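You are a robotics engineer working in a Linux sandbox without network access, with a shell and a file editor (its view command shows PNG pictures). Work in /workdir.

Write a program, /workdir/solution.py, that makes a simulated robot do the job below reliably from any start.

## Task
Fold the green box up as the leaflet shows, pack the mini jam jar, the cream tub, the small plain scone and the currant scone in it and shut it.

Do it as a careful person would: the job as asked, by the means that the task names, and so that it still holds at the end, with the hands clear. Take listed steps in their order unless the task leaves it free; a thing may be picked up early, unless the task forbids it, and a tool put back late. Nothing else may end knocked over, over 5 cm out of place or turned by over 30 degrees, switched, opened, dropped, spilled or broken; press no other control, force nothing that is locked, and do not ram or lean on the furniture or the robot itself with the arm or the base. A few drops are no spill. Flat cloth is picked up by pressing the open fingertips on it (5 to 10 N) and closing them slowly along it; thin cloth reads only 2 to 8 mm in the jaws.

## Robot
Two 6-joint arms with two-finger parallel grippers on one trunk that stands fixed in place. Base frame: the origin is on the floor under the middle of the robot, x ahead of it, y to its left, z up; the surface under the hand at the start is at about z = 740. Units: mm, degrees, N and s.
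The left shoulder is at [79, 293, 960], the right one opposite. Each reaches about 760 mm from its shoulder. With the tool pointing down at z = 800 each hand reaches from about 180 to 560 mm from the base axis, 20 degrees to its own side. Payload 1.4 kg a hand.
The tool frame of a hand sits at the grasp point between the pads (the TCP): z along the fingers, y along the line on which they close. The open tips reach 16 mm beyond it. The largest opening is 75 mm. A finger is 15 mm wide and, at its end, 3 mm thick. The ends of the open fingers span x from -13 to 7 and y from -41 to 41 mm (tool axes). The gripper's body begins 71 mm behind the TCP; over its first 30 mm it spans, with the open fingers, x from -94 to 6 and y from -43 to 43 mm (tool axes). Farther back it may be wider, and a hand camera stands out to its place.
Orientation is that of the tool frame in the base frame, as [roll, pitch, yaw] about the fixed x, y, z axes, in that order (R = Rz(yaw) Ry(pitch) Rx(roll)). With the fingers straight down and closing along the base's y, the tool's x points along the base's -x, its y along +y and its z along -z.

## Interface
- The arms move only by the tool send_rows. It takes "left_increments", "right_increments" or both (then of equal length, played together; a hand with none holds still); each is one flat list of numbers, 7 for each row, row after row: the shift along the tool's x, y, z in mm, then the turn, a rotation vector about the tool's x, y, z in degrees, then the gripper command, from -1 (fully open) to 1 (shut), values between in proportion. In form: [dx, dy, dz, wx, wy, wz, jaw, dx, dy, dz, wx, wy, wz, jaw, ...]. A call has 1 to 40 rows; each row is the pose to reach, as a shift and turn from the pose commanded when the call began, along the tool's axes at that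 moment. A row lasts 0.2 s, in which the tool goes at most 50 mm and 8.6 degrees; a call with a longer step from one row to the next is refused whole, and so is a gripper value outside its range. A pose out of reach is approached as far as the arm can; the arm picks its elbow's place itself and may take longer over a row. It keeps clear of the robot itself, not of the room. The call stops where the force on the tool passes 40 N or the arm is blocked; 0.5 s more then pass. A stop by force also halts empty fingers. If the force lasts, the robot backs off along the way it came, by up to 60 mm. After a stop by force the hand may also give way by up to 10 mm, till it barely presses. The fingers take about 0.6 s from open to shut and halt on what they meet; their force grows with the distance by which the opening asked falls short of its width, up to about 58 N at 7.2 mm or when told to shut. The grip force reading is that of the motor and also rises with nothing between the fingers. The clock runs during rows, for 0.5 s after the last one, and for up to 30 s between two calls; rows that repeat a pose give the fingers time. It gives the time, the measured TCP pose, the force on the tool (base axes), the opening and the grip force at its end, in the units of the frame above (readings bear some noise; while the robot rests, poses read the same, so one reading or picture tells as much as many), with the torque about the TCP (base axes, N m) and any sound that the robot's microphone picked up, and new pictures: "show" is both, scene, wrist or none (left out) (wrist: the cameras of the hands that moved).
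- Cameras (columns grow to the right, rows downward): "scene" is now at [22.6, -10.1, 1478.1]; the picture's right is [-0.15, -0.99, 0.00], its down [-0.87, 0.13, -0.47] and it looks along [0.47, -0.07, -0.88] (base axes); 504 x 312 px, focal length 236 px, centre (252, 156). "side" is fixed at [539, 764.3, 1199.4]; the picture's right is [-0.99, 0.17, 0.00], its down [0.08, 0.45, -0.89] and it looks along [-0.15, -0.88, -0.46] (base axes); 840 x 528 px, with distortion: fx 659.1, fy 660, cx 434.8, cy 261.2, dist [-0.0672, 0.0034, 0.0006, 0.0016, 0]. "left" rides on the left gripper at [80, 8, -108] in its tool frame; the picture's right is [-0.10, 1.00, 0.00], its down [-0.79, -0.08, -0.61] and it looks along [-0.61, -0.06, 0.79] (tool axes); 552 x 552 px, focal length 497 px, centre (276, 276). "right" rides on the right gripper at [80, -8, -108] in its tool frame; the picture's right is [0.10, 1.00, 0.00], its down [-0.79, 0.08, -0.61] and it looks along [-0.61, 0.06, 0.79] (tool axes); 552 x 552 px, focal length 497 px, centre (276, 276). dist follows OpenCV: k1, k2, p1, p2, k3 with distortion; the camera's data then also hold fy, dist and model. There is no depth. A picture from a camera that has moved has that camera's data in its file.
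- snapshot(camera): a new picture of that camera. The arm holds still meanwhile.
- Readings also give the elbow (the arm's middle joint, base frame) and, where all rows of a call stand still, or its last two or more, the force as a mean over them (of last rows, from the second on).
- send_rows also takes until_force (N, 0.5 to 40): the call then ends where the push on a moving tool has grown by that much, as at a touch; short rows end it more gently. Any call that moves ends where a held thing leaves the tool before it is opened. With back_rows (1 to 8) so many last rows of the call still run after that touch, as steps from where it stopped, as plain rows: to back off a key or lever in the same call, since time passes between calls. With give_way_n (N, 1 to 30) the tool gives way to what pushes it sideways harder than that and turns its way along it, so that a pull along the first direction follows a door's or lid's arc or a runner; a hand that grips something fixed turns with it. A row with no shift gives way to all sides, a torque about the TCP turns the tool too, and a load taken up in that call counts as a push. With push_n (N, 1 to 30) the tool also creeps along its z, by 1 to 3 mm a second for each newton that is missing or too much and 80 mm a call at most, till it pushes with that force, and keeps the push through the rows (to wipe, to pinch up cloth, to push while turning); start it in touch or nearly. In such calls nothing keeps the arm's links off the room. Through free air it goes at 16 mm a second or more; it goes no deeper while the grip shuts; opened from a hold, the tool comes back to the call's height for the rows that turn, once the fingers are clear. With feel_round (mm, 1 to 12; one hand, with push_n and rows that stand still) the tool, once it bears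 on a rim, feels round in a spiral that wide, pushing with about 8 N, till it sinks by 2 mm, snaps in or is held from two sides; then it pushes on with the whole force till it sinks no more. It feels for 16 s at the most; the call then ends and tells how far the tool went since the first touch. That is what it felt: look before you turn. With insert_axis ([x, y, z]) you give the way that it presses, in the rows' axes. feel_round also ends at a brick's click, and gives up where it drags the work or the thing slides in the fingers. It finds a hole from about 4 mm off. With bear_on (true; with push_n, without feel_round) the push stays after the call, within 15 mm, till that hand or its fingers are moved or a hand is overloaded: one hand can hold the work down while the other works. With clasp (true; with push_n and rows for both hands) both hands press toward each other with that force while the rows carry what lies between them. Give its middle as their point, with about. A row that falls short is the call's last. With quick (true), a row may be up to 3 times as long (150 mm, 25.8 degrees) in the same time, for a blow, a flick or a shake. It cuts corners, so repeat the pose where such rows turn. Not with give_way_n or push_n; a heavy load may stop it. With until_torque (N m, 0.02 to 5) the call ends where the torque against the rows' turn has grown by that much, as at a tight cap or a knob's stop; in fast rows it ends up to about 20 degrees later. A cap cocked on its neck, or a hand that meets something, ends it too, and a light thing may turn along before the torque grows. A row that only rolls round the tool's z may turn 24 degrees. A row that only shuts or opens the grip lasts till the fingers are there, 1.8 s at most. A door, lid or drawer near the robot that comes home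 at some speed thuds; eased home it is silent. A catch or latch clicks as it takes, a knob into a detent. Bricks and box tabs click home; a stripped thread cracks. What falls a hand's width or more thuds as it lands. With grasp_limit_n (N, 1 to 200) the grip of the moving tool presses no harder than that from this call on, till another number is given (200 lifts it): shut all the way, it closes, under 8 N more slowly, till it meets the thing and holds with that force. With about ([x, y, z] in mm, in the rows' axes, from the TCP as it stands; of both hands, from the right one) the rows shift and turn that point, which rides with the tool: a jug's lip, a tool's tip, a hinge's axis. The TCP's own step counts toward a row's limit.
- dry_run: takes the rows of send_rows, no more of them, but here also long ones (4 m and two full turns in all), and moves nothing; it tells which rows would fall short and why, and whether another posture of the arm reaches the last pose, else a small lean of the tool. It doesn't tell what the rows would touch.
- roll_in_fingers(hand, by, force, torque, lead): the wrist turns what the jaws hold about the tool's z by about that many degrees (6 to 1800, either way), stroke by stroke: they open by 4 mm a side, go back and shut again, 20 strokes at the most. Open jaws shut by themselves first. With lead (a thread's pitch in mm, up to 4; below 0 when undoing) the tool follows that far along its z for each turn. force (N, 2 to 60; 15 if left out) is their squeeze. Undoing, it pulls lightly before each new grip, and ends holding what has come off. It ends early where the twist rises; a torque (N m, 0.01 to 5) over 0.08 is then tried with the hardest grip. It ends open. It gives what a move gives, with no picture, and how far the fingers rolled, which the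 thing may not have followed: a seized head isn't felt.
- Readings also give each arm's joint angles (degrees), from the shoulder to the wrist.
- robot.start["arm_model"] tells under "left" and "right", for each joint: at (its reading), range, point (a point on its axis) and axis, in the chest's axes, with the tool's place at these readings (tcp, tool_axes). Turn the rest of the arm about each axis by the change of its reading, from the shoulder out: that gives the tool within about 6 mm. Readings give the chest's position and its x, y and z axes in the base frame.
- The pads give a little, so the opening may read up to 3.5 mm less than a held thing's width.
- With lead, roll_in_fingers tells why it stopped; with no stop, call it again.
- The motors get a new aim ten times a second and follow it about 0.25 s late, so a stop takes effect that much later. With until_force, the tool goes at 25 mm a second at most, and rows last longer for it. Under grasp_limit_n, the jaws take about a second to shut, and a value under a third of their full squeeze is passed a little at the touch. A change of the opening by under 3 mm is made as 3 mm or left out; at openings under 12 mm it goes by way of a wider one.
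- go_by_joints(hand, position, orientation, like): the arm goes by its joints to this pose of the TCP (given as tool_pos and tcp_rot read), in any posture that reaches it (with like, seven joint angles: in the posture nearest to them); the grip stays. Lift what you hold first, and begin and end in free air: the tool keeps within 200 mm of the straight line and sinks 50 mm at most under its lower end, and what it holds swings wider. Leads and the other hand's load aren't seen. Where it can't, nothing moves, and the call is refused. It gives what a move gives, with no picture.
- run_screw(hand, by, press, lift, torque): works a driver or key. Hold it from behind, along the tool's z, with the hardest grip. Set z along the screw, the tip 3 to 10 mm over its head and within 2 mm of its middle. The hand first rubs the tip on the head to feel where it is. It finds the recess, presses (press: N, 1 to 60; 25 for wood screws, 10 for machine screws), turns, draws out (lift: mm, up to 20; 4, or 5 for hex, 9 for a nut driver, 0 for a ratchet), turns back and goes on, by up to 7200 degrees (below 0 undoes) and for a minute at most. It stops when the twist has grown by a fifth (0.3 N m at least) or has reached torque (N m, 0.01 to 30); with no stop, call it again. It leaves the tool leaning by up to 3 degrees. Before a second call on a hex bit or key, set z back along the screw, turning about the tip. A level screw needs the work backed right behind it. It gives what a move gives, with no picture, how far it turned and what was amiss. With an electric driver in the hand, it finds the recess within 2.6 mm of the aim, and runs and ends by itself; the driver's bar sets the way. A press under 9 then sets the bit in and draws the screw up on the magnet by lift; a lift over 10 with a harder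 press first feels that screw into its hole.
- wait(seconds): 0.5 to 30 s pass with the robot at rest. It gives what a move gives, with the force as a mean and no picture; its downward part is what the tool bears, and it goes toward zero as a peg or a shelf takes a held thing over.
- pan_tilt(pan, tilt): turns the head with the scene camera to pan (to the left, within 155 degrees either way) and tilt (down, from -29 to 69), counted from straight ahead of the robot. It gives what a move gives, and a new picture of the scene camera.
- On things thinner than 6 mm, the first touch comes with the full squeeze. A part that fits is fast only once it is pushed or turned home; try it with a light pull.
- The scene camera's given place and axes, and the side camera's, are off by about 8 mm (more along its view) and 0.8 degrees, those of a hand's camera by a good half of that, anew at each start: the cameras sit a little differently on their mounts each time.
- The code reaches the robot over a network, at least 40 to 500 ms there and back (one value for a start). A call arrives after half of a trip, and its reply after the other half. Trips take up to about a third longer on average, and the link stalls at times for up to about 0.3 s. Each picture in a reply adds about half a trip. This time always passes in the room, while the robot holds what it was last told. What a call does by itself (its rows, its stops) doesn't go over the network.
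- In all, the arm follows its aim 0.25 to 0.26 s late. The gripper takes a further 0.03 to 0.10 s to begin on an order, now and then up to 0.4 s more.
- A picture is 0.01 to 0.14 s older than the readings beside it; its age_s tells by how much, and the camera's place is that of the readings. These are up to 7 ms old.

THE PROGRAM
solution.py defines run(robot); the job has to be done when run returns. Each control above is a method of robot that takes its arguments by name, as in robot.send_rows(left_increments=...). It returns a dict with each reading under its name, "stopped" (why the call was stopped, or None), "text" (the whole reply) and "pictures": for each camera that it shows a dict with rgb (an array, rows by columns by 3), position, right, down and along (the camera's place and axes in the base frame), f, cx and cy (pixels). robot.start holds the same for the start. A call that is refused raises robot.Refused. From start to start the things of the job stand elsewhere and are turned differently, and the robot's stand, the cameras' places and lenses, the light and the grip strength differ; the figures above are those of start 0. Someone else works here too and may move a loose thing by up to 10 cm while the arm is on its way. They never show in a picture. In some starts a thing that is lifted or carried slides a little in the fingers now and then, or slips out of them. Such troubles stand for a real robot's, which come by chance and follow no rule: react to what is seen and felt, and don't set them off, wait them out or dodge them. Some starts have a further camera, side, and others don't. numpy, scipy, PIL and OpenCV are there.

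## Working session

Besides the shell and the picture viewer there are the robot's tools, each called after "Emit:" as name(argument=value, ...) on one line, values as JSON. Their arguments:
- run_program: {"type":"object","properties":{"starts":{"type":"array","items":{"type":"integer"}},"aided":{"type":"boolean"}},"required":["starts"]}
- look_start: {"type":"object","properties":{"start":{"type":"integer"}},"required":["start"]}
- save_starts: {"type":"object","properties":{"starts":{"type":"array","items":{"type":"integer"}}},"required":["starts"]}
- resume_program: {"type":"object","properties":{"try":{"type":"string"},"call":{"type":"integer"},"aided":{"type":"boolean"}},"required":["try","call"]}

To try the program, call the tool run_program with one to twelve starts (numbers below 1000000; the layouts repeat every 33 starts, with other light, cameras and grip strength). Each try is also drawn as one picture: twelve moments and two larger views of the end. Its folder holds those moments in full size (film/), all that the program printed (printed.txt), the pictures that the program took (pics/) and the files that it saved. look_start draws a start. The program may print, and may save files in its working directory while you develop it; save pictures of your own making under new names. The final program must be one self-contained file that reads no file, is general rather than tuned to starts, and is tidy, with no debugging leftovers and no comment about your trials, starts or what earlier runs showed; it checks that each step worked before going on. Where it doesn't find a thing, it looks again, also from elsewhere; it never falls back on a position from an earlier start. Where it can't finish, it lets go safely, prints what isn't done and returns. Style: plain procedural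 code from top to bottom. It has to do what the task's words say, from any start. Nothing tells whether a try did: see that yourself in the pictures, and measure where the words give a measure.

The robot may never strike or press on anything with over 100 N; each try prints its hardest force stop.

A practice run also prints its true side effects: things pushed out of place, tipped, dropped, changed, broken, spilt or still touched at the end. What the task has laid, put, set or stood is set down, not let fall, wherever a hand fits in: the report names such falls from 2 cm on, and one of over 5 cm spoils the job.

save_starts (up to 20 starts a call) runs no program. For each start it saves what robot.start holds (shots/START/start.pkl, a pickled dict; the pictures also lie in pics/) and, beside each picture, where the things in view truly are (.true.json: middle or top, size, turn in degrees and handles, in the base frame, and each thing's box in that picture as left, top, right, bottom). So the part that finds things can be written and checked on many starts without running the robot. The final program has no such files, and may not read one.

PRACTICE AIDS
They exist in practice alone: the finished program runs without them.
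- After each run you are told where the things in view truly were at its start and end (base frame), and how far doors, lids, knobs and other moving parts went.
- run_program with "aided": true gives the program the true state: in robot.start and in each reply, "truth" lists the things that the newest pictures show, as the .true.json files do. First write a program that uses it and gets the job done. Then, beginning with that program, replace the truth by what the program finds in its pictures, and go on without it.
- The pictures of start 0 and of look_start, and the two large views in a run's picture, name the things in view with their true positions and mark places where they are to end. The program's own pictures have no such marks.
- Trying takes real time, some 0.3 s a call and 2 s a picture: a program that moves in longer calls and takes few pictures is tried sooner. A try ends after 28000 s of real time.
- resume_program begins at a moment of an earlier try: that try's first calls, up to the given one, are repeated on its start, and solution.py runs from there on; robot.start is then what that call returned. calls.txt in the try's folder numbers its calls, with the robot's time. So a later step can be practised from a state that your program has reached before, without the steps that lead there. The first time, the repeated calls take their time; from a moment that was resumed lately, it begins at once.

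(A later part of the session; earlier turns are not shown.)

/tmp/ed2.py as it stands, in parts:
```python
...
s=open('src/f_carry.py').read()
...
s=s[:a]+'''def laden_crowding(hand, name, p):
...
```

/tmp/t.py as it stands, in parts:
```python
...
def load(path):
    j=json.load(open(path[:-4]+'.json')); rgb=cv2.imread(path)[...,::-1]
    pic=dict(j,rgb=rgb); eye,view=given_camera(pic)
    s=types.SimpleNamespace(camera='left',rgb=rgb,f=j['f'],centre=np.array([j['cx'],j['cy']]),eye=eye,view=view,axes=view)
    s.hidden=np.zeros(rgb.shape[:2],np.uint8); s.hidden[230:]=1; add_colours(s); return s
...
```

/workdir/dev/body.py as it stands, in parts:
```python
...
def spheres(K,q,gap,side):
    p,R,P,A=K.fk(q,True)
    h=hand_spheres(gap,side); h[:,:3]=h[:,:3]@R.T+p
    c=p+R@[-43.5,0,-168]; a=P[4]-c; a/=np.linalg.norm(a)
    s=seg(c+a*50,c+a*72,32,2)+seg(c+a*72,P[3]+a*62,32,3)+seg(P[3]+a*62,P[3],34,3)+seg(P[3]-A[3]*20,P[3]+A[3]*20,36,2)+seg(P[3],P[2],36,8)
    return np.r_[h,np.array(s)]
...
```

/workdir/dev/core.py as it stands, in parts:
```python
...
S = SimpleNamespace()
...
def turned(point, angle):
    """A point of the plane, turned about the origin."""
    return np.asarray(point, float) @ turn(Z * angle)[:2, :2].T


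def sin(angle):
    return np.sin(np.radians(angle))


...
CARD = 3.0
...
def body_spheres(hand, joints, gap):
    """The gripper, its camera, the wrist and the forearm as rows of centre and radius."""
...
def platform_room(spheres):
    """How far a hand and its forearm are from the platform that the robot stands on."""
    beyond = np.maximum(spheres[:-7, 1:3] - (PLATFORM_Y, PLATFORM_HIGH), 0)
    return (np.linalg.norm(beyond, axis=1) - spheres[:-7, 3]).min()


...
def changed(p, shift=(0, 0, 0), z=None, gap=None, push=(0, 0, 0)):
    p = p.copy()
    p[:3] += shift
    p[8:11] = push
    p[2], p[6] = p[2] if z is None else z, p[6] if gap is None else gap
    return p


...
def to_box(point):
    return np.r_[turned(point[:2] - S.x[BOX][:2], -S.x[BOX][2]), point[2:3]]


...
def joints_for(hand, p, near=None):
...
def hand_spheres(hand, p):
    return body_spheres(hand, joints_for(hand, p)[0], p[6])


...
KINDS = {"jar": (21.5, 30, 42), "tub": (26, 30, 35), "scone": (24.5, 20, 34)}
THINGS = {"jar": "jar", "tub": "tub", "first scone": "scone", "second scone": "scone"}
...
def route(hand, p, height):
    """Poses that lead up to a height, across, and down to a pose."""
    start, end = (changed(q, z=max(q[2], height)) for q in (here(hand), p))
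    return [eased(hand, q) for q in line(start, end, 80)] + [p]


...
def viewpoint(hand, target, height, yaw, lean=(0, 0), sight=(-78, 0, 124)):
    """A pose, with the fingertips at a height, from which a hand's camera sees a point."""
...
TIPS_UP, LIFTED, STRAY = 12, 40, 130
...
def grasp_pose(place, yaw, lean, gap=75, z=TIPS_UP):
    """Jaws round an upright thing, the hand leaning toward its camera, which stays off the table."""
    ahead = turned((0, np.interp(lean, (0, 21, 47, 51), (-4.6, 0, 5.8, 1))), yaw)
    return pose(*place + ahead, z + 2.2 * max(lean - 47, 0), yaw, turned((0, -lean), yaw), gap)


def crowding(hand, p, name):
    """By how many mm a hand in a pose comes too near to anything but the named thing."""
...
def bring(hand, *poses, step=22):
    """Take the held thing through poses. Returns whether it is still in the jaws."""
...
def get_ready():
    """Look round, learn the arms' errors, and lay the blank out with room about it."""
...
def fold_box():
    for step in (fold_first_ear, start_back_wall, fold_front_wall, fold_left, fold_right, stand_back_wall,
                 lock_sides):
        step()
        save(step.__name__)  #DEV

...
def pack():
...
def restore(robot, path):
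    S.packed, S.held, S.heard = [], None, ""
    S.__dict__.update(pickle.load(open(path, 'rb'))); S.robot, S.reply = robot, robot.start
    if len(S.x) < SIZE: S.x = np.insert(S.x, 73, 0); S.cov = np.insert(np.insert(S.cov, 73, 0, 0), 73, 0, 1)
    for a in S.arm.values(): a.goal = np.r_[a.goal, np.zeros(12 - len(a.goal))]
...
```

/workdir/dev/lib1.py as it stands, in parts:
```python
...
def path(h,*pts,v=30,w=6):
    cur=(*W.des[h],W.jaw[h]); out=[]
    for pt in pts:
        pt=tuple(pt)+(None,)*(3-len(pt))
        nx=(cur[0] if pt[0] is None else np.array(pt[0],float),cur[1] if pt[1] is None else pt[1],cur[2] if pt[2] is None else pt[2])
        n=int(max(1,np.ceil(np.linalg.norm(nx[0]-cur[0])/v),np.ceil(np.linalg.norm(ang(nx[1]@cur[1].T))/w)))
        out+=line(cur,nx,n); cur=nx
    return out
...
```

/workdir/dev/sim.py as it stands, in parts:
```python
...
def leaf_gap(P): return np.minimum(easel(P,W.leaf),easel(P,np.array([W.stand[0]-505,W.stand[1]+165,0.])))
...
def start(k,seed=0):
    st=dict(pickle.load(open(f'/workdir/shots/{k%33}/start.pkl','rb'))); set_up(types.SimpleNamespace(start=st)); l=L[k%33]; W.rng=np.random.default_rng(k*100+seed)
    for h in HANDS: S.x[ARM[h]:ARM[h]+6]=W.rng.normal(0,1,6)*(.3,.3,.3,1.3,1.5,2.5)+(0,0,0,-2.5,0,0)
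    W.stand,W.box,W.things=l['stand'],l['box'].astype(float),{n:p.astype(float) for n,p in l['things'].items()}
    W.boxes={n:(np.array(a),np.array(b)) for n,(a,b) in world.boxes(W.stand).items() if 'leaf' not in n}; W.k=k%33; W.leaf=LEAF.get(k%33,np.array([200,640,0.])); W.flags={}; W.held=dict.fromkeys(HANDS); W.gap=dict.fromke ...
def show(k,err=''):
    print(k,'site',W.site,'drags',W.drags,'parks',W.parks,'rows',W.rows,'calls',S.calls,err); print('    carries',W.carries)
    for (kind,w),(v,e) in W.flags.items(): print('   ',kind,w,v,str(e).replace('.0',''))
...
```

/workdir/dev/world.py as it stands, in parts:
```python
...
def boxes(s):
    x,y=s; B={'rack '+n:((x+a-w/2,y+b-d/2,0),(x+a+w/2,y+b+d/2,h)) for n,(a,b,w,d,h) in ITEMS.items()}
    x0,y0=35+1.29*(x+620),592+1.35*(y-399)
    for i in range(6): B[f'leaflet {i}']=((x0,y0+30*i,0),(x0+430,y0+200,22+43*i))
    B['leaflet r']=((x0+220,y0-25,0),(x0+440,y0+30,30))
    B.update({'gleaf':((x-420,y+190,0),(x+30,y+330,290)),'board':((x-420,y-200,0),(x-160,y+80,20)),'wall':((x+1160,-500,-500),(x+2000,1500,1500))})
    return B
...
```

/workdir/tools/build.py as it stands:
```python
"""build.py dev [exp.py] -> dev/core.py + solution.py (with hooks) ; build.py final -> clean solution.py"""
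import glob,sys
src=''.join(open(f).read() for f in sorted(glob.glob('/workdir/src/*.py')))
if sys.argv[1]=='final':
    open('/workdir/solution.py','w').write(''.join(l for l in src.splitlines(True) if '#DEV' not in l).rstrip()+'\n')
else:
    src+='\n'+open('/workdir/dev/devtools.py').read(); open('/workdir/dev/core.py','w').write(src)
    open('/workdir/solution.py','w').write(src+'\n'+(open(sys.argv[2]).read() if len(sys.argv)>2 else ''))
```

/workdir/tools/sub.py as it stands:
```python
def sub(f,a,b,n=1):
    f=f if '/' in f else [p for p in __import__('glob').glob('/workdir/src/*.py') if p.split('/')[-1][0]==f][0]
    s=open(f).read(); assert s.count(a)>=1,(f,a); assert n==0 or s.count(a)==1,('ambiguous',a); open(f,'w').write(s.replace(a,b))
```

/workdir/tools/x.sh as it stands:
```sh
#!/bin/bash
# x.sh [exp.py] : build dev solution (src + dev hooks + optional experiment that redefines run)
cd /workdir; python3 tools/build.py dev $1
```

```bash
cd /workdir && cat dev/sim.py; cat dev/fake.py | head -80; cat dev/world.py | head -60
```

```text
"""kinematic stand-in: sim.py [ready|all] layouts... ; oracle vision, checks clearances of every row"""
import sys; sys.path.insert(0,'/workdir/dev')
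import pickle,types,traceback,os,time
os.environ['OMP_NUM_THREADS']=os.environ['OPENBLAS_NUM_THREADS']='1'
import numpy as np, core as C, world
from core import *
L=pickle.load(open('/workdir/dev/layouts.pkl','rb'))
MAPS=pickle.load(open('/workdir/dev/maps.pkl','rb')); LEAF=pickle.load(open('/workdir/dev/leaf.pkl','rb'))
EYE=np.array([10,22,738.]); W=types.SimpleNamespace(); VERB=os.environ.get('V')
SKIP={'where','bend','plan_rows','move','move_both','<dictcomp>','<listcomp>','<genexpr>','plan','flag','check','nearest_joints','note_bend','<lambda>'}
def where():
    f=[f.name for f in traceback.extract_stack() if f.name not in SKIP]; return '/'.join(f[-2:])
def flag(kind,v,extra=''):
    k=(kind,where())
    if k not in W.flags or v<W.flags[k][0]: W.flags[k]=(round(v),extra)
def leaf_gap(P): return np.minimum(easel(P,W.leaf),easel(P,np.array([W.stand[0]-505,W.stand[1]+165,0.])))
def easel(P,q):
    l=np.c_[turned(P[:,:2]-q[:2],-q[2]),P[:,2]]; f=np.c_[l[:,0],l[:,1]*sin(32.5)+l[:,2]*cos(32.5),l[:,1]*cos(32.5)-l[:,2]*sin(32.5)]
    d=lambda p,hi: np.linalg.norm(np.maximum(np.maximum(-p,p-hi),0),axis=1)-np.maximum(np.minimum(p,hi-p)[:,:2].min(1),0)*(np.maximum(-p,p-hi)[:,2]<1)
    return np.minimum(d(l,np.array([420,190,3])),d(f,np.array([420,297,3])))
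_map=C.map_room
def map_room(shot):
    _map(shot); S.__dict__.update(MAPS.get(W.k,{}))
def call(name,**kw):
    S.calls+=1; W.rows+=len(kw.get('left_increments',kw.get('right_increments',[])))//7
    for h in HANDS:
        g=S.arm[h].goal[6]
        if g<45:
            near=[n for n,p in W.things.items() if np.linalg.norm(p-S.arm[h].goal[:2])<20 and S.arm[h].goal[2]<25]
            if near and W.gap[h]>50: W.held[h]=near[0]
        else: W.held[h]=None
        if W.held[h]: W.things[W.held[h]]=S.arm[h].goal[:2].copy()
        W.gap[h]=g; S.reply[h+'_finger_gap']=45 if W.held[h] else max(g,2); S.reply[h+'_grasp_force']=3 if W.held[h] else 0
    S.heard='click, click'
    return dict(stopped=None,text='',pictures={'scene':None})
_plan=C.plan_rows
def plan(hand,poses,step,spin):
    rows=_plan(hand,poses,step,spin); o=OTHER[hand]; so=body_spheres(o,S.arm[o].joints,S.arm[o].goal[6]); w=where()
    both=w.endswith(('rest','drag')); cloud=panel_cloud(S.x)[::3] if w.endswith(('travel','rest','bring')) and crease('back')>5 else None
    for r in rows[::2]+rows[-1:]:
        p=r[1]; sp=body_spheres(hand,r[2],45 if W.held[hand] else p[6]); at=p[:6].round().tolist()
        if W.held[hand]: sp=np.r_[[[*p[:2],p[2]+9,24]],sp]
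        v=platform_room(sp)
        if v<8: flag('platform',v,at)
        v=clear_arms(sp,so)
        if v<10 and not both: flag('arms',v,at)
        for n,(lo,hi) in W.boxes.items():
            v=(np.linalg.norm(np.maximum(np.maximum(lo-sp[:,:3],sp[:,:3]-hi),0),axis=1)-sp[:,3]).min()
            if v<(15 if n=='wall' else 6): flag(n.split()[0],v,(n,at))
        v=(leaf_gap(sp)-sp[:,3]).min()
        if v<10: flag('leaflet',v,at)
        for n,q in W.things.items():
            if n==W.held[hand] or np.linalg.norm(q-p[:2])<30 and ('pick' in w or 'grip' in w or 'set_' in w or 'pack_next' in w): continue
            v=(np.hypot(np.maximum(np.linalg.norm(sp[:,:2]-q,axis=1)-25,0),np.maximum(sp[:,2]-42,0))-sp[:,3]).min()
            if v<3 and n not in S.packed: flag('thing',v,(n,q.round().tolist(),at))
        if cloud is not None and np.linalg.norm(p[:3]-poses[-1][:3])>25 and np.linalg.norm(p[:3]-S.arm[hand].goal[:3])>25:
            v=(np.linalg.norm(sp[:-7,None,:3]-cloud,axis=2)-sp[:-7,3:]).min()
            if v<3: flag('card',v,(to_box(p[:3]).round().tolist()))
    if crease('back')>5 or crease('right back ear')>50:
        c=panel_cloud(S.x); v=leaf_gap(c).min()
        if v<12: flag('box-leaflet',v,S.x[BOX].round().tolist())
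    return rows
def bend(h,p,miss):
    b=np.linalg.norm(miss[3:6])/0.3
    if b>2 and not where().endswith(('travel','rest')) or b>25: flag('bend',-b,(h,p[:6].round().tolist()))
def plan_view(shot,places,z):
    w=world.wood(W.stand,EYE,places); return types.SimpleNamespace(wood=w,seen=np.ones_like(w),card=np.zeros_like(w),busy=np.zeros_like(w))
def take(*a,**k): return types.SimpleNamespace(eye=EYE)
def locate_blank(): C.rest(); W.box[2]=wrap(W.box[2]); S.x[BOX]=W.box; return take()
def find_things(names): C.rest(); S.things.update({n:W.things[n]+W.rng.normal(0,3,2) for n in names})
_drag=C.drag
def drag(goal):
    _drag(goal); new=W.box+(goal-S.x[BOX])*W.rng.uniform(0.7,1.2,2)[[0,0,1]]+W.rng.normal(0,1,3)*(3,3,1); W.drags+=1
    for t in np.linspace(0,1,5):
        b=W.box+(new-W.box)*t; pts=turned(OUTLINE,b[2])+b[:2]
        for n,q in W.things.items():
            v=np.linalg.norm(pts-q,axis=1).min()-25
            if v<3: flag('blank-thing',v,n)
        v=leaf_gap(np.c_[pts,0*pts[:,0]+1.5]).min()
        if v<8 and t>0: flag('blank-leaflet',v,b.round().tolist())
        for n,(lo,hi) in W.boxes.items():
            v=np.linalg.norm(np.maximum(np.maximum(lo[:2]-pts,pts-hi[:2]),0),axis=1).min()
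            if v<5 and t>0 and lo[2]==0: flag('blank-'+n.split()[0],v,b.round().tolist())

    W.box=new
_park=C.park
def park(name,barred): W.parks+=1; _park(name,barred)
def study(shots,scans=()):
    if crease('right back ear')==10: S.x[CREASE['right back ear']]=11
    return True
def log(*a):
    if VERB: print(*a)
    if a[0]=='site': W.site=[tuple(v.astype(int).tolist()) for v in a[1].values()]
    if a[0]=='carry': W.carries.append(tuple(int(min(v,999)) for v in a[1:]))
    if a[0]=='strokes': W.site.append(a[1])
    if a[0]=='pair' and np.linalg.norm((a[1][0]-a[1][1])[:2])<230: flag('pair',np.linalg.norm((a[1][0]-a[1][1])[:2]),(W.box.round(),a[1]))
C.__dict__.update(map_room=map_room,call=call,plan_rows=plan,note_bend=bend,plan_view=plan_view,take=take,locate_blank=locate_blank,find_things=find_things,spot_all=lambda s,p,names:(S.things.update({n:W.things[n]+W.rng.normal(0,3,2) for n in names}),[])[1],drag=drag,park=park,study=study,log=log,
    fit_box=lambda *c:True,fit_fingertips=lambda s:0,keep_truth=lambda *a:0,spot_closely=lambda h,n,*a:W.things[n].copy(),still_there=lambda *a:True,tip=lambda h:S.arm[h].goal[:3],state=lambda *a:0,peek=lambda *a:0,save=lambda n:0,note_move=lambda p:0,note_room=lambda *a:0,compare=lambda *a:0,
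    filled=lambda slot:(C.rest(),True)[1],note_failure=lambda:0)
def start(k,seed=0):
    st=dict(pickle.load(open(f'/workdir/shots/{k%33}/start.pkl','rb'))); set_up(types.SimpleNamespace(start=st)); l=L[k%33]; W.rng=np.random.default_rng(k*100+seed)
    for h in HANDS: S.x[ARM[h]:ARM[h]+6]=W.rng.normal(0,1,6)*(.3,.3,.3,1.3,1.5,2.5)+(0,0,0,-2.5,0,0)
    W.stand,W.box,W.things=l['stand'],l['box'].astype(float),{n:p.astype(float) for n,p in l['things'].items()}
    W.boxes={n:(np.array(a),np.array(b)) for n,(a,b) in world.boxes(W.stand).items() if 'leaf' not in n}; W.k=k%33; W.leaf=LEAF.get(k%33,np.array([200,640,0.])); W.flags={}; W.held=dict.fromkeys(HANDS); W.gap=dict.fromkeys(HANDS,75); W.drags=W.parks=W.rows=0; W.site=None; W.carries=[]
def show(k,err=''):
    print(k,'site',W.site,'drags',W.drags,'parks',W.parks,'rows',W.rows,'calls',S.calls,err); print('    carries',W.carries)
    for (kind,w),(v,e) in W.flags.items(): print('   ',kind,w,v,str(e).replace('.0',''))
def one(k,mode):
    start(k); err=''
    try:
        C.get_ready()
        if mode=='all': C.fold_box(); C.pack(); C.shut()
    except Failed as e: err=f'FAILED {e} '+'/'.join(f.name for f in traceback.extract_tb(sys.exc_info()[2])[1:] if f.name not in SKIP)
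    if VERB: print({n:p.round() for n,p in W.things.items()})
    show(k,err); sys.stdout.flush()
if __name__=='__main__':
    import multiprocessing as M
    ks=[int(a) for a in sys.argv[2:]] or range(33)
    with M.Pool(2) as P: P.starmap(one,[(k,sys.argv[1]) for k in ks],1)
"""kinematic stand-in to check reach of an experiment before a real try"""
import sys; sys.path.insert(0,'/workdir/dev')
import pickle,numpy as np,runpy,os,types
os.chdir('/workdir/view'); G=runpy.run_path('/workdir/solution.py'); g=G['run'].__globals__; S=g['S']
st=pickle.load(open('/workdir/shots/2/start.pkl','rb')); st['truth']=[dict(name='green box',centre=[388,-44,742],yaw=-90,tilt=0)]
def call(name,**kw):
    S.calls+=1
    if name=='send_rows':
        for h in g['HANDS']:
            if h+'_increments' in kw:
                a=np.r_[[np.zeros(7)],np.reshape(kw[h+'_increments'],(-1,7))]
                if np.linalg.norm(np.diff(a[:,:3],axis=0),axis=1).max()>50: print('LONG ROW',S.calls)
                r=[g['turn'](v) for v in a[:,3:6]]
                if max(np.linalg.norm(g['turn_vector'](p.T@q)) for p,q in zip(r,r[1:]))>8.6: print('BIG TURN',S.calls)
        sp=[g['body_spheres'](h,S.arm[h].joints,S.arm[h].goal[6]) for h in g['HANDS']]; c=g['clear_arms'](*sp)
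        if c<10: print('ARMS',S.calls,c)
        if min(map(g['platform_clear'],sp))<15: print('PLATFORM',S.calls,list(map(g['platform_clear'],sp)))
    return dict(stopped=None,text='',pictures=st['pictures'])
g.update(call=call,cheat=lambda *a,**k:0,tip=lambda h:S.arm[h].goal[:3],take=lambda *a,**k:None,fit_box=lambda *a,**k:{},fit_fingertips=lambda s:False,state=lambda *a:0,truth=lambda *a:0,save=lambda n:0,estimate=lambda *a:0,read_joints=lambda h:getattr(S.arm[h],'joints',np.array(st[h+'_joint angles'])[g['JOINTS']]))
g["TRUTH"].update({"green box "+n+w:dict(now=10) for n in g["NAMES"] for w in (""," wall")}); g["log"]=lambda *a:0
g['expect_crease']=g['expect_crease']; g['cheat']=lambda *a,**k:[S.x.__setitem__(g['CREASE'][n],v) for n,v in eval(os.environ.get('C','{}')).items()]
g['run'](types.SimpleNamespace(start=st)); print('fake ok',S.calls)
"""layouts from the saved starts: obstacles by the gingerbread stand's place"""
import sys; sys.path.insert(0,'/workdir/dev')
import numpy as np
ITEMS={'cane':(86,-100,31,8,84),'fence':(2,-100,75,7,53),'fir':(48,-50,60,7,94),'fir2':(-48,-50,60,7,83),'chimney':(83,0,36,28,67),'side':(-31,0,128,7,81),'roof':(0,50,136,7,108),'gable':(0,100,136,7,142),'rack':(0,0,210,240,22)}
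def boxes(s):
    x,y=s; B={'rack '+n:((x+a-w/2,y+b-d/2,0),(x+a+w/2,y+b+d/2,h)) for n,(a,b,w,d,h) in ITEMS.items()}
    x0,y0=35+1.29*(x+620),592+1.35*(y-399)
    for i in range(6): B[f'leaflet {i}']=((x0,y0+30*i,0),(x0+430,y0+200,22+43*i))
    B['leaflet r']=((x0+220,y0-25,0),(x0+440,y0+30,30))
    B.update({'gleaf':((x-420,y+190,0),(x+30,y+330,290)),'board':((x-420,y-200,0),(x-160,y+80,20)),'wall':((x+1160,-500,-500),(x+2000,1500,1500))})
    return B
def wood(s,eye,P):
    x,y=s; ok=(P[...,0]<x+1145)&(P[...,1]>y-250)&(P[...,1]<y+400)
    d=np.dstack([P,np.zeros(P.shape[:2])])-eye
    for n,(lo,hi) in boxes(s).items():
        a,b=(np.array(lo)-eye)/d,(np.array(hi)-eye)/d
        t0,t1=np.minimum(a,b).max(-1),np.maximum(a,b).min(-1); ok&=~((t0<=t1)&(t0<1.001)&(t1>0))
    return ok
```

```bash
cd /workdir && tools/x.sh && cat > dev/t_view.py <<'E'
import sys; sys.path.insert(0,'/workdir/dev')
import pickle,types
from core import *
import core as C
L=pickle.load(open('/workdir/dev/layouts.pkl','rb'))
restore(types.SimpleNamespace(start=pickle.load(open('/workdir/shots/29/start.pkl','rb'))),'/workdir/runs/124_start2207/packed1.pkl')
print(L[29]['stand'], 'wall', L[29]['stand'][0]+1160, 'end', S.table_end)
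t=np.array([451,336.])
for yaw in (-74,-49,-24,-4,16,41):
    v=viewpoint('right',np.r_[t,30],150,yaw,sight=(-45,0,124))
    sp=hand_spheres('right',v); print(yaw,v[:6],(sp[:,0]+sp[:,3]).max(),crowding('right',v,None),[ (crowding('right',grasp_pose(t,yaw,l),'tub'), round((lambda s:(s[:,0]+s[:,3]).max())(hand_spheres('right',grasp_pose(t,yaw,l))))) for l in (24,44)])
v=viewpoint('right',np.r_[t,30],150,-74,sight=(-45,0,124))
for q in route('right',v,175):
    sp=hand_spheres('right',q); print(q[:6],(sp[:,0]+sp[:,3]).max())
E
python3 dev/t_view.py
```

```text
(-620, 399) wall 540 end 516.0
-74 [440.9 333.1 150.  -74.    0.    0. ] 558.5983676391271 inf [(inf, 524), (0, 491)]
-49 [443.  329.1 150.  -49.    0.    0. ] 551.7405783036982 inf [(inf, 532), (inf, 507)]
-24 [446.7 326.4 150.  -24.    0.    0. ] 537.9710250827687 inf [(inf, 527), (inf, 514)]
-4 [450.3 325.5 150.   -4.    0.    0. ] 519.2286678432395 inf [(inf, 518), (inf, 514)]
16 [453.9 325.9 150.   16.    0.    0. ] 511.8361073203763 inf [(inf, 531), (inf, 552)]
41 [457.9 328.  150.   41.    0.    0. ] 537.6852887817648 inf [(inf, 560), (inf, 591)]
[415. 280. 280.   0.   0. -30.] 485.9053063489748
[427.9 306.5 227.5 -37.    0.  -15. ] 530.4395506087614
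[440.9 333.1 175.  -74.    0.    0. ] 558.5636150539056
[440.9 333.1 150.  -74.    0.    0. ] 558.5983676391271
```

```bash
cd /workdir && python3 - <<'E'
import sys; sys.path.insert(0,'tools')
from sub import sub
sub('f','''        joints, margin = joints_for(hand, p)
        if ray[2] < -30 and margin > 7:
''','''        joints, margin = joints_for(hand, p)
        if ray[2] < -30 and margin > 7 and over_table(body_spheres(hand, joints, 75)):
''')
sub('f','''    if platform_room(spheres) < 12 or (spheres[:, 0] + spheres[:, 3]).max() > S.table_end - 15:
''','''    if platform_room(spheres) < 12 or not over_table(spheres):
''')
sub('f','''def viewpoint(''','''def over_table(spheres):
    """Whether an arm keeps short of the table's end, beyond which there may be a wall."""
    return (spheres[:, 0] + spheres[:, 3]).max() < S.table_end - 15


def viewpoint(''')
sub('c','''    S.things, S.packed, S.held, S.heard = {}, [], None, ""
''','''    S.things, S.packed, S.held, S.heard, S.table_end = {}, [], None, "", np.inf
''')
sub('f','''    """Lower the held thing through poses and open the jaws. Returns whether it came along."""
    bring(hand, *poses[:-1], changed(poses[-1], 12 * Z), step=12)
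    arrived = bring(hand, changed(poses[-1], -Z), step=4)
''','''    """Lower the held thing through poses till it all but stands, so that it is not pressed on the ground,
    and open the jaws. Returns whether it came along."""
    bring(hand, *poses[:-1], changed(poses[-1], 12 * Z), step=12)
    arrived = bring(hand, changed(poses[-1], 2 * Z), step=4)
''')
sub('h','''        (slot, TIPS_UP + CARD + 1)))
    over[4] = p[4] = -8 * np.round(slot[0] / 45)
''','''        (slot, TIPS_UP + CARD)))
    over[4] = p[4] = -8 * np.round(slot[0] / 45)
    p[2] += KINDS[THINGS[name]][0] * sin(abs(p[4]))
''')
E
tools/x.sh; python3 dev/t_view.py; sed -n 1,251p src/d_see.py
```

```text
(-620, 399) wall 540 end 516.0
-74 [407.1 281.1 150.  -74.  -12.  -21.9] 498.9829160669824 0 [(inf, 524), (0, 491)]
-49 [409.8 273.7 150.  -49.  -12.  -21.9] 500.65302877629733 0 [(inf, 532), (inf, 507)]
-24 [423.3 282.8 150.  -24.   -9.6 -17.5] 499.85637470304715 0 [(inf, 527), (inf, 514)]
-4 [439.9 305.4 150.   -4.   -4.8  -8.8] 499.41484141500007 0 [(inf, 518), (inf, 514)]
16 [444.  306.  150.   16.   -4.8  -8.8] 496.1353239862716 0 [(inf, 531), (inf, 552)]
41 [439.1 286.9 150.   41.   -9.6 -17.5] 498.64213125285994 0 [(inf, 560), (inf, 591)]
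[415. 280. 280.   0.   0. -30.] 485.9053063489748
[411.1 280.6 227.5 -37.   -6.  -26. ] 504.7042843984064
[407.1 281.1 175.  -74.  -12.  -21.9] 498.98298891148744
[407.1 281.1 150.  -74.  -12.  -21.9] 498.9829160669824
# ---------------------------------------------------------------- seeing the box

def given_camera(picture):
    view = Rotation.from_matrix(np.array([picture[k] for k in ("right", "down", "along")]).T)
    return TABLE_AXES @ (np.array(picture["position"]) - TABLE_ORIGIN), TABLE_AXES @ view.as_matrix()


def project(shot, points):
    local = (points - shot.eye) @ shot.view
    return local[..., :2] / np.maximum(local[..., 2:], 1) * shot.f + shot.centre


def rays(shot, pixels):
    flat = (np.asarray(pixels, float) - shot.centre) / shot.f
    return np.concatenate([flat, np.ones_like(flat[..., :1])], -1) @ shot.view.T


def sample(image, pixels, outside=0.0):
    return ndimage.map_coordinates(image, [pixels[..., 1] - 0.5, pixels[..., 0] - 0.5], np.float32,
                                   order=1, cval=outside)


def aim_camera(shot):
    """Set a picture's camera by the estimate, and how its place and turn depend on the estimate."""
    slope = np.zeros((6, SIZE))
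    if shot.camera == "scene":
        shot.eye, shot.view = shot.given[0] + S.x[HEAD][:3], turn(S.x[HEAD][3:]) @ shot.given[1]
        slope[:, HEAD] = np.eye(6)
    else:
        errors, (offset, view) = arm_errors(shot.camera), S.arm[shot.camera].mount
        place, axes, points, joint_axes, frames = chain(shot.camera, shot.joints, errors)
        shot.eye, shot.view = place + axes @ (offset + errors[26:29]), axes @ turn(errors[29:]) @ view
        turns = np.r_[joint_axes, [X, Y]]
        shifts = np.radians(np.cross(turns, shot.eye - np.r_[points, points[:1], points[:1]]))
        own = slope[:, ARM[shot.camera]:ARM[shot.camera] + 32]
        own[:, [0, 1, 2, 3, 4, 5, 24, 25]] = np.c_[shifts, turns].T
        own[:3, 6:24] = np.hstack([np.eye(3), *frames[:5]])
        own[:3, 26:29] = own[3:, 29:] = axes
    shot.slope = slope


def cover(shot, mask, spheres):
    depths = (spheres[:, :3] - shot.eye) @ shot.view[:, 2]
    for centre, radius, depth in zip(project(shot, spheres[:, :3]), spheres[:, 3], depths):
        if depth > radius and abs(centre).max() < 3000:
            stretch = np.sqrt(1 + np.sum(((centre - shot.centre) / shot.f) ** 2))
            cv2.circle(mask, np.int32(centre).tolist(), int(radius * shot.f / depth * stretch), 1, -1)


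def robot_mask(shot):
    """Where the robot's own parts hide the table in a picture."""
    mask = np.zeros(shot.rgb.shape[:2], np.uint8)
    for hand in HANDS:
        gap = S.reply[hand + "_finger_gap"]
        if hand != shot.camera:
            cover(shot, mask, body_spheres(hand, link_angles(hand), gap) + (0, 0, 0, 6))
            continue
        place, axes = true_pose(hand)
        parts = [[(8, y, z) for y in (-47, 47) for z in (-64, -80)] + [(-94, -47, -64), (-94, 47, -64)]]
        for s in (-1, 1):
            parts.append([(x, s * (gap / 2 + y), z) for x, thick, z in
                          ((8, 3, 16), (-5, 3, 16), (8, 25, -50), (8, 25, -66), (-94, 25, -50))
                          for y in (0, thick)])
        for part in parts:
            hull = cv2.convexHull(np.int32(project(shot, place + np.array(part) @ axes.T)))
            cv2.fillConvexPoly(mask, hull, 1)
            cv2.polylines(mask, [hull], True, 1, 14 if S.arm[hand].mounted else 50)
    return mask


def steady_picture(camera):
    """A picture taken once the arm has stopped swinging, which takes longer when it is stretched out."""
    if camera != "scene" and read_joints(camera)[2] < 65:
        call("wait", seconds=1.2)
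    for _ in range(6):
        picture = call("snapshot", camera=camera)["pictures"][camera]
        if camera == "scene":
            break
        place, axes = read_pose(camera)
        if np.linalg.norm(place + axes @ S.arm[camera].mount[0] - given_camera(picture)[0]) < 1.8:
            break
        log("unsteady", np.linalg.norm(place + axes @ S.arm[camera].mount[0] - given_camera(picture)[0]))  #DEV
        call("wait", seconds=0.8)
    return picture


def add_colours(shot):
    """How green a picture is, less the camera's colour cast, which shows on the table's wood."""
    shot.smooth = cv2.GaussianBlur(shot.rgb.astype(np.float32), (0, 0), 0.7) + 4
    red, green, blue = shot.smooth.transpose(2, 0, 1)
    pixels = project(shot, np.array([(x, y, 0) for x in range(-400, 400, 8) for y in range(200, 560, 8)]))
    wood = sample(np.log(red / green), pixels)[sample(shot.hidden, pixels, 1) == 0]
    wood = wood[(wood > 0.1) & (wood < 0.5)]
    if len(wood) > 40:
        red = red * np.exp(np.clip(0.23 - np.median(wood), -0.18, 0.02))
    shot.green = np.log(green / np.maximum(red, 0.9 * blue))
    shot.contrast = (green - red) / cv2.GaussianBlur(green, (0, 0), 8)


def take(camera, picture=None):
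    """A new picture with its camera, its greenness and what hides parts of it."""
    picture = picture or steady_picture(camera)
    shot = SimpleNamespace(camera=camera, rgb=np.asarray(picture["rgb"]), f=picture["f"],
                           centre=np.array([picture["cx"], picture["cy"]]), given=given_camera(picture),
                           joints=None if camera == "scene" else link_angles(camera))
    aim_camera(shot)
    shot.hidden = robot_mask(shot)
    add_colours(shot)
    return shot


def cast(eye, directions, frames):
    """How many lengths of each direction it is from the eye to each panel's nearer face."""
    rotations, shifts = frames
    starts = np.einsum("ki,kij->kj", eye - shifts, rotations)[:, None]
    ways = directions @ rotations
    reach = (np.sign(starts[..., 2]) * CARD / 2 - starts[..., 2]) / (ways[..., 2] + 1e-9)
    hit = panel_at(starts + ways * reach[..., None]) == np.arange(len(NAMES))[:, None]
    return np.where(hit & (reach > 0), reach, np.inf)


def visible_edges(shot, frames):
    """The edge points that should show as a border of green: panels, points, pixels, normals."""
    rotations, shifts = frames[0][EDGE_PANEL], frames[1][EDGE_PANEL]
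    middle = np.einsum("nij,nj->ni", rotations, EDGE_POINT) + shifts
    outward = np.einsum("nij,nj->ni", rotations, EDGE_NORMAL)
    face = rotations[:, :, 2] * np.sign(np.sum((shot.eye - middle) * rotations[:, :, 2], 1))[:, None]
    points = middle + face * CARD / 2
    pixels = project(shot, points)
    along = project(shot, points + np.cross(face, outward)) - pixels
    normals = along[:, ::-1] * (1, -1) / (np.linalg.norm(along, axis=1)[:, None] + 1e-9)
    spread = np.sum((project(shot, points + outward) - pixels) * normals, 1)
    normals *= np.sign(spread)[:, None]
    cut_width = np.sum((project(shot, points - face * CARD) - pixels) * normals, 1)
    depth = (points - shot.eye) @ shot.view[:, 2]
    keep = (depth > 30) & (abs(spread) * depth > 0.15 * shot.f) & (sample(shot.hidden, pixels, 1) == 0)
    keep = np.flatnonzero(keep)
    open_view = cast(shot.eye, rays(shot, pixels[keep]), frames).min(0) > depth[keep] - 5
    beyond = cast(shot.eye, rays(shot, pixels[keep] + 1.5 * normals[keep]), frames).min(0)
    keep = keep[open_view & (np.isinf(beyond) | (EDGE_CUT[keep] & (cut_width[keep] > 2.5)))]
    return EDGE_PANEL[keep], points[keep], pixels[keep], normals[keep]


def edge_slopes(shot, x, frames, panels, points, pixels, normals):
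    """How far each edge point moves along its normal with the camera, the box and each crease."""
    depth = (points - shot.eye) @ shot.view[:, 2]
    pull = np.c_[normals, -np.sum(normals * (pixels - shot.centre), 1) / shot.f]
    pull = (pull * (shot.f / depth)[:, None]) @ shot.view.T
    columns = [-pull, -np.radians(np.cross(points - shot.eye, pull)), pull[:, :2],
               np.radians(np.cross(points - (*x[BOX][:2], 0), pull))[:, 2:]]
    for k, name in enumerate(NAMES):
        _, point, axis, _ = PANELS[name]
        arm = points - (frames[0][k] @ (*point, 0) + frames[1][k])
        columns.append(np.radians(np.cross(arm, pull) @ (frames[0][k] @ axis)) * CARRIED[name][panels])
    return np.column_stack(columns)


def find_borders(shot, pixels, normals, ranges):
    """How far along its normal from each pixel green ends; nan where it does not within range."""
    steps = np.arange(-int(ranges.max()) - 5, int(ranges.max()) + 6)
    across = pixels[:, None] + normals[:, None] * steps[:, None]
    green, contrast = sample(shot.green, across, np.nan), sample(shot.contrast, across, np.nan)
    inside = 2 if shot.camera == "scene" else 3
    fits = (green[:, 5 - inside:-5 - inside] > 0.13) & (np.minimum(green[:, 7:-3], green[:, 9:-1]) < 0.11)
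    fits &= (sample(shot.hidden, across, 1)[:, 5:-5] == 0) & (abs(steps[5:-5]) <= ranges[:, None])
    drop = np.nan_to_num(contrast[:, 4:-6] - contrast[:, 6:-4])
    best = (drop * fits * (1 - 0.4 * abs(steps[5:-5]) / ranges[:, None])).argmax(1)
    best, rows = np.clip(best, 1, drop.shape[1] - 2), np.arange(len(pixels))
    before, peak, after = (drop[rows, best + k] for k in (-1, 0, 1))
    fine = np.clip((before - after) / np.minimum(2 * (before - 2 * peak + after), -1e-6), -0.5, 0.5)
    return np.where(fits[rows, best] & (peak > 0.04), steps[5:-5][best] + fine, np.nan)


def fit_box(shot):
    """Correct the whole estimate by the box's edges in a picture. Returns whether the picture fits."""
    link = np.r_[shot.slope, np.eye(SIZE)[BOX.start:]]
    jitter = np.zeros(len(link))
    jitter[:6] = [0.2] * 3 + [0.03] * 3 if shot.camera == "scene" else [0.6] * 3 + [0.15] * 3
    prior = link @ S.cov @ link.T + np.diag(jitter ** 2)
    eye, view, change, unit = shot.eye, shot.view, np.zeros(len(link)), np.eye(len(link))
    for share in (2.5, 2, 1.5, 1, 0.7, 0.45, 0.3, 0.15, 0.07, 0, 0):
        x = np.r_[S.x[:BOX.start], S.x[BOX.start:] + change[6:]]
        shot.eye, shot.view = eye + change[:3], turn(change[3:6]) @ view
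        frames = panel_frames(x)
        panels, points, pixels, normals = visible_edges(shot, frames)
        if len(panels) < 15:
            break
        slopes = edge_slopes(shot, x, frames, panels, points, pixels, normals)
        ranges = np.minimum(share * np.sqrt(np.sum(slopes @ prior * slopes, 1)), 40 * share) + 4
        offsets = find_borders(shot, pixels, normals, ranges)
        found = np.isfinite(offsets)
        slopes, ranges, target = slopes[found], ranges[found], offsets[found] + slopes[found] @ change
        for _ in range(4):
            miss = target - slopes @ change
            weights = 1 / (1 + (4 * miss / ranges) ** 2) / (ranges / 2.5) ** 2
            information = slopes.T @ (slopes * weights[:, None])
            pull = np.linalg.solve(unit + information @ prior, slopes.T @ (weights * target))
            change = prior @ pull
    met = abs(offsets) < 2.5 if len(panels) >= 15 else np.zeros(0, bool)
    show_fit(shot, pixels, met, change, prior)  #DEV
    if met.sum() < max(15, 0.55 * len(met)):
        aim_camera(shot)
        return False
    gain = S.cov @ link.T
    S.x = S.x + gain @ pull
    S.cov = S.cov - gain @ np.linalg.solve(unit + information @ prior, information) @ gain.T
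    S.cov = (S.cov + S.cov.T) / 2
    return True


def find_fingertip(shot, column, row):
    """The pixel of the fingertip that is to be near a pixel, told by the finger's own hue; or None."""
    hue = np.log(shot.smooth[..., ::2] / shot.smooth[..., 1:2])
    root = column + (50 if column > shot.centre[0] else -50)
    own = np.median(hue[row + 120:row + 150, root - 15:root + 15], (0, 1))
    unlike = np.linalg.norm(hue[row - 50:row + 90, column - 60:column + 60] - own, axis=2)
    labels = ndimage.label(ndimage.binary_opening(unlike < np.median(unlike[:60]) / 2, np.ones((4, 4))))[0]
    finger = labels == np.bincount(labels[-1], minlength=2)[1:].argmax() + 1
    rows, columns = np.nonzero(finger)
    if len(rows) < 600 or not 5 < rows.min() < 100 or not 8 < finger[rows.min() + 8].sum() < 22:
        return None
    return column - 59.5 + columns[rows < rows.min() + 4].mean(), row - 50.3 + rows.min()


def fit_fingertips(shot):
    """Find where a hand's camera sits from its open fingertips, once two pictures agree on them."""
    arm, half = S.arm[shot.camera], S.reply[shot.camera + "_finger_gap"] / 2 + 1.2
    corners = np.array([(7.5, -half, 16), (7.5, half, 16)])

    def seen(errors):
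        local = (corners - arm.mount[0] - errors[:3]) @ turn(errors[3:]) @ arm.mount[1]
        return local[:, :2] / local[:, 2:] * shot.f + shot.centre

    found = [find_fingertip(shot, *pixel) for pixel in seen(np.zeros(6)).astype(int)]
    if not all(found):
        return
    agreeing = [other for other in arm.sightings if abs(other - found).max() < 1.6]
    arm.sightings.append(np.array(found))
    if not agreeing:
        return
    found, index = (agreeing[0] + found) / 2, np.arange(26, 32) + ARM[shot.camera]
    for _ in range(2):
        slope = np.array([(seen(S.x[index] + e) - seen(S.x[index])).ravel() for e in np.eye(6)]).T
        gain = S.cov[:, index] @ slope.T
        gain = gain @ np.linalg.inv(slope @ gain[index] + 1.5 * np.eye(4))
        S.x = S.x + gain @ (found - seen(S.x[index])).ravel()
        S.cov = S.cov - gain @ slope @ S.cov[index]
    log("fingertips", shot.camera, np.ravel(found), (found - seen(S.x[index])).ravel(), S.x[index])  #DEV
    arm.mounted = True
    aim_camera(shot)
    shot.hidden = robot_mask(shot)
```

```bash
cd /workdir && cat dev/core.py | head -20; cat > dev/t_mc.py <<'E'
"""things shoved about at random before packing; oracle vision, clearance flags"""
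import sys; sys.path.insert(0,'/workdir/dev')
from sim import *
import sim, copy
def free(p):
    d=[np.linalg.norm(np.maximum(np.maximum(lo[:2]-p,p-hi[:2]),0)) for n,(lo,hi) in W.boxes.items()]
    return min(d)>35 and leaf_gap(np.r_[p,20][None]).min()>35 and W.stand[1]-250+35<p[1]<W.stand[1]+400-35
def mc(k):
    start(k)
    try: C.get_ready(); C.fold_box()
    except Failed as e: print(k,'FAILED early',e); return
    keep=copy.deepcopy({a:b for a,b in S.__dict__.items() if a not in('robot','reply')}); things=copy.deepcopy(W.things); W.flags={}; errs=[]
    for t in range(int(os.environ.get('N',4))):
        S.__dict__.update(copy.deepcopy(keep)); W.things=copy.deepcopy(things)
        for n in W.things:
            for _ in range(30):
                p=things[n]+turned((W.rng.uniform(30,100),0),W.rng.uniform(0,360))
                if free(p) and all(np.linalg.norm(p-q)>60 for o,q in W.things.items() if o!=n) and abs(to_box(np.r_[p,0])[0])>190: W.things[n]=p; break
        was={n:p.round().tolist() for n,p in W.things.items()}
        try: C.pack()
        except Failed as e: errs.append(f'FAILED {e} {was}')
    W.carries=[]; show(k,'\n   '.join(['']+errs)); sys.stdout.flush()
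if __name__=='__main__':
    import multiprocessing as M
    with M.Pool(2) as P: P.map(mc,[int(a) for a in sys.argv[1:]] or range(33),1)
E
(timeout 560 python3 dev/t_mc.py > view/mc.txt 2>&1; grep -v "carries\|bend\|card " view/mc.txt | cut -c1-230 | head -120)
```

```text
"""Fold the flat mailer box, pack the four cream-tea things in it and shut it.

Lengths are in mm and angles in degrees. The work is done in the table frame: x to the robot's
right, y ahead of it, z up from the table top. The box frame has its origin in the middle of the
box's floor, x toward its right side wall and y toward its lid.
"""
import itertools
import re
from types import SimpleNamespace

import cv2
import numpy as np
from scipy import ndimage
from scipy.optimize import lsq_linear
from scipy.spatial.transform import Rotation

HANDS = ("left", "right")
SIDE = {"left": -1, "right": 1}
OTHER = {"left": "right", "right": "left"}
TABLE_AXES = np.array([[0.0, -1, 0], [1, 0, 0], [0, 0, 1]])
0 site [(30, 388, 0), (25, 388, 0), (25, 395, 0), (25, 400, 0), [27, 58]] drags 2 parks 4 rows 4016 calls 264 
    rack pick/grip 6 ('rack rack', [-383, 686, 12, 8, 6, -44])
    rack grip/set_jaws 6 ('rack rack', [-383, 686, 12, 8, 6, -44])
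1 site [(0, 388, 0), (-80, 388, 0), (-90, 400, 0), (-90, 400, 0), [43, 48]] drags 11 parks 7 rows 4689 calls 311 
   FAILED the first scone cannot be moved out of the way {'jar': [459.0, 454.0], 'tub': [391.0, 447.0], 'first scone': [-555.0, 720.0], 'second scone': [-347.0, 637.0]}
    rack pick/travel 2 ('rack gable', [-476, 584, 150, 39, 10, -28])
    thing pick/grip 1 ('first scone', [-478, 675], [-414, 714, 12, 30, 23, -41])
2 site [(35, 388, 0), (35, 388, 0), (35, 400, 0), (35, 400, 0), [27, 58]] drags 1 parks 5 rows 3629 calls 248 
   FAILED the second scone cannot be moved out of the way {'jar': [361.0, 589.0], 'tub': [466.0, 515.0], 'first scone': [-248.0, 626.0], 'second scone': [-385.0, 762.0]}
   FAILED the second scone cannot be moved out of the way {'jar': [365.0, 573.0], 'tub': [359.0, 469.0], 'first scone': [-163.0, 684.0], 'second scone': [-357.0, 789.0]}
3 site [(0, 388, 0), (-70, 388, 0), (-70, 400, 0), (-70, 400, 0), [38, 47]] drags 3 parks 3 rows 3811 calls 249 
   FAILED the jar cannot be moved out of the way {'jar': [501.0, 366.0], 'tub': [427.0, 533.0], 'first scone': [-359.0, 479.0], 'second scone': [-464.0, 695.0]}
4 site [(0, 388, 0), (-50, 388, 0), (-60, 390, 0), (-75, 395, 0), [39, 50]] drags 2 parks 5 rows 4092 calls 277 
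5 site [(35, 388, 0), (35, 388, 0), (35, 400, 0), (35, 400, 0), [27, 58]] drags 1 parks 4 rows 3946 calls 248 
6 site [(0, 388, 0), (-45, 388, 0), (-50, 400, 0), (-50, 400, 0), [35, 50]] drags 2 parks 5 rows 4039 calls 266 
    rack pick/grip -1 ('rack rack', [-372, 500, 12, 9, 7, -43])
7 site [(0, 388, 0), (0, 388, 0), (0, 400, 0), (0, 400, 0), [28, 57]] drags 3 parks 4 rows 4036 calls 259 
    rack pick/grip -6 ('rack rack', [-379, 626, 12, 8, 3, -24])
8 site [(0, 388, 0), (0, 388, 0), (-10, 395, 0), (-20, 400, 0), [30, 57]] drags 2 parks 3 rows 3930 calls 242 
    thing pick/grip 2 ('second scone', [-286, 658], [-206, 701, 12, -9, -7, -43])
9 site [(40, 388, 0), (40, 388, 0), (40, 400, 0), (40, 400, 0), [27, 59]] drags 2 parks 4 rows 3986 calls 265 
10 site [(0, 388, 0), (-25, 388, 0), (-35, 400, 0), (-40, 400, 0), [33, 53]] drags 3 parks 3 rows 3931 calls 259 
11 site [(40, 388, 0), (40, 388, 0), (40, 400, 0), (40, 400, 0), [27, 59]] drags 4 parks 4 rows 4133 calls 275 
12 site [(35, 388, 0), (-15, 388, 0), (-15, 400, 0), (-15, 400, 0), [28, 54]] drags 1 parks 4 rows 3957 calls 261 
13 site [(0, 388, 0), (-30, 388, 0), (-50, 395, 0), (-60, 400, 0), [37, 51]] drags 3 parks 5 rows 4130 calls 271 
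    rack pick/grip 0 ('rack rack', [-383, 536, 12, 10, 3, -19])
    rack grip/set_jaws 4 ('rack rack', [-508, 651, 12, 39, 28, -34])
14 site [(35, 388, 0), (35, 388, 0), (35, 400, 0), (35, 400, 0), [27, 59]] drags 1 parks 4 rows 3967 calls 259 
15 site [(0, 388, 0), (0, 388, 0), (0, 400, 0), (0, 400, 0), [27, 56]] drags 1 parks 4 rows 3938 calls 259 
16 site [(75, 388, 0), (75, 388, 0), (75, 400, 0), (75, 400, 0), [27, 59]] drags 1 parks 6 rows 3727 calls 248 
   FAILED the first scone cannot be moved out of the way {'jar': [479.0, 563.0], 'tub': [309.0, 720.0], 'first scone': [-169.0, 763.0], 'second scone': [-215.0, 562.0]}
   FAILED the first scone cannot be moved out of the way {'jar': [383.0, 527.0], 'tub': [313.0, 572.0], 'first scone': [-126.0, 770.0], 'second scone': [-198.0, 642.0]}
17 site [(0, 388, 0), (-75, 388, 0), (-80, 400, 0), (-80, 400, 0), [39, 45]] drags 3 parks 4 rows 4081 calls 272 
18 site [(0, 388, 0), (-95, 388, 0), (-105, 400, 0), (-105, 400, 0), [45, 44]] drags 3 parks 6 rows 4127 calls 289 
   FAILED the jar cannot be moved out of the way {'jar': [499.0, 427.0], 'tub': [382.0, 565.0], 'first scone': [-371.0, 667.0], 'second scone': [-361.0, 579.0]}
19 site [(0, 388, 0), (0, 388, 0), (0, 400, 0), (0, 400, 0), [27, 54]] drags 4 parks 3 rows 4058 calls 252 
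20 site [(0, 388, 0), (-60, 388, 0), (-65, 400, 0), (-65, 400, 0), [39, 49]] drags 4 parks 4 rows 4102 calls 265 
21 site [(75, 378, 0), (75, 388, 0), (45, 395, -10), (45, 400, 0), [27, 59]] drags 4 parks 6 rows 4274 calls 265 
    rack pick/travel 5 ('rack gable', [-345, 518, 150, 26, 1, -10])
```

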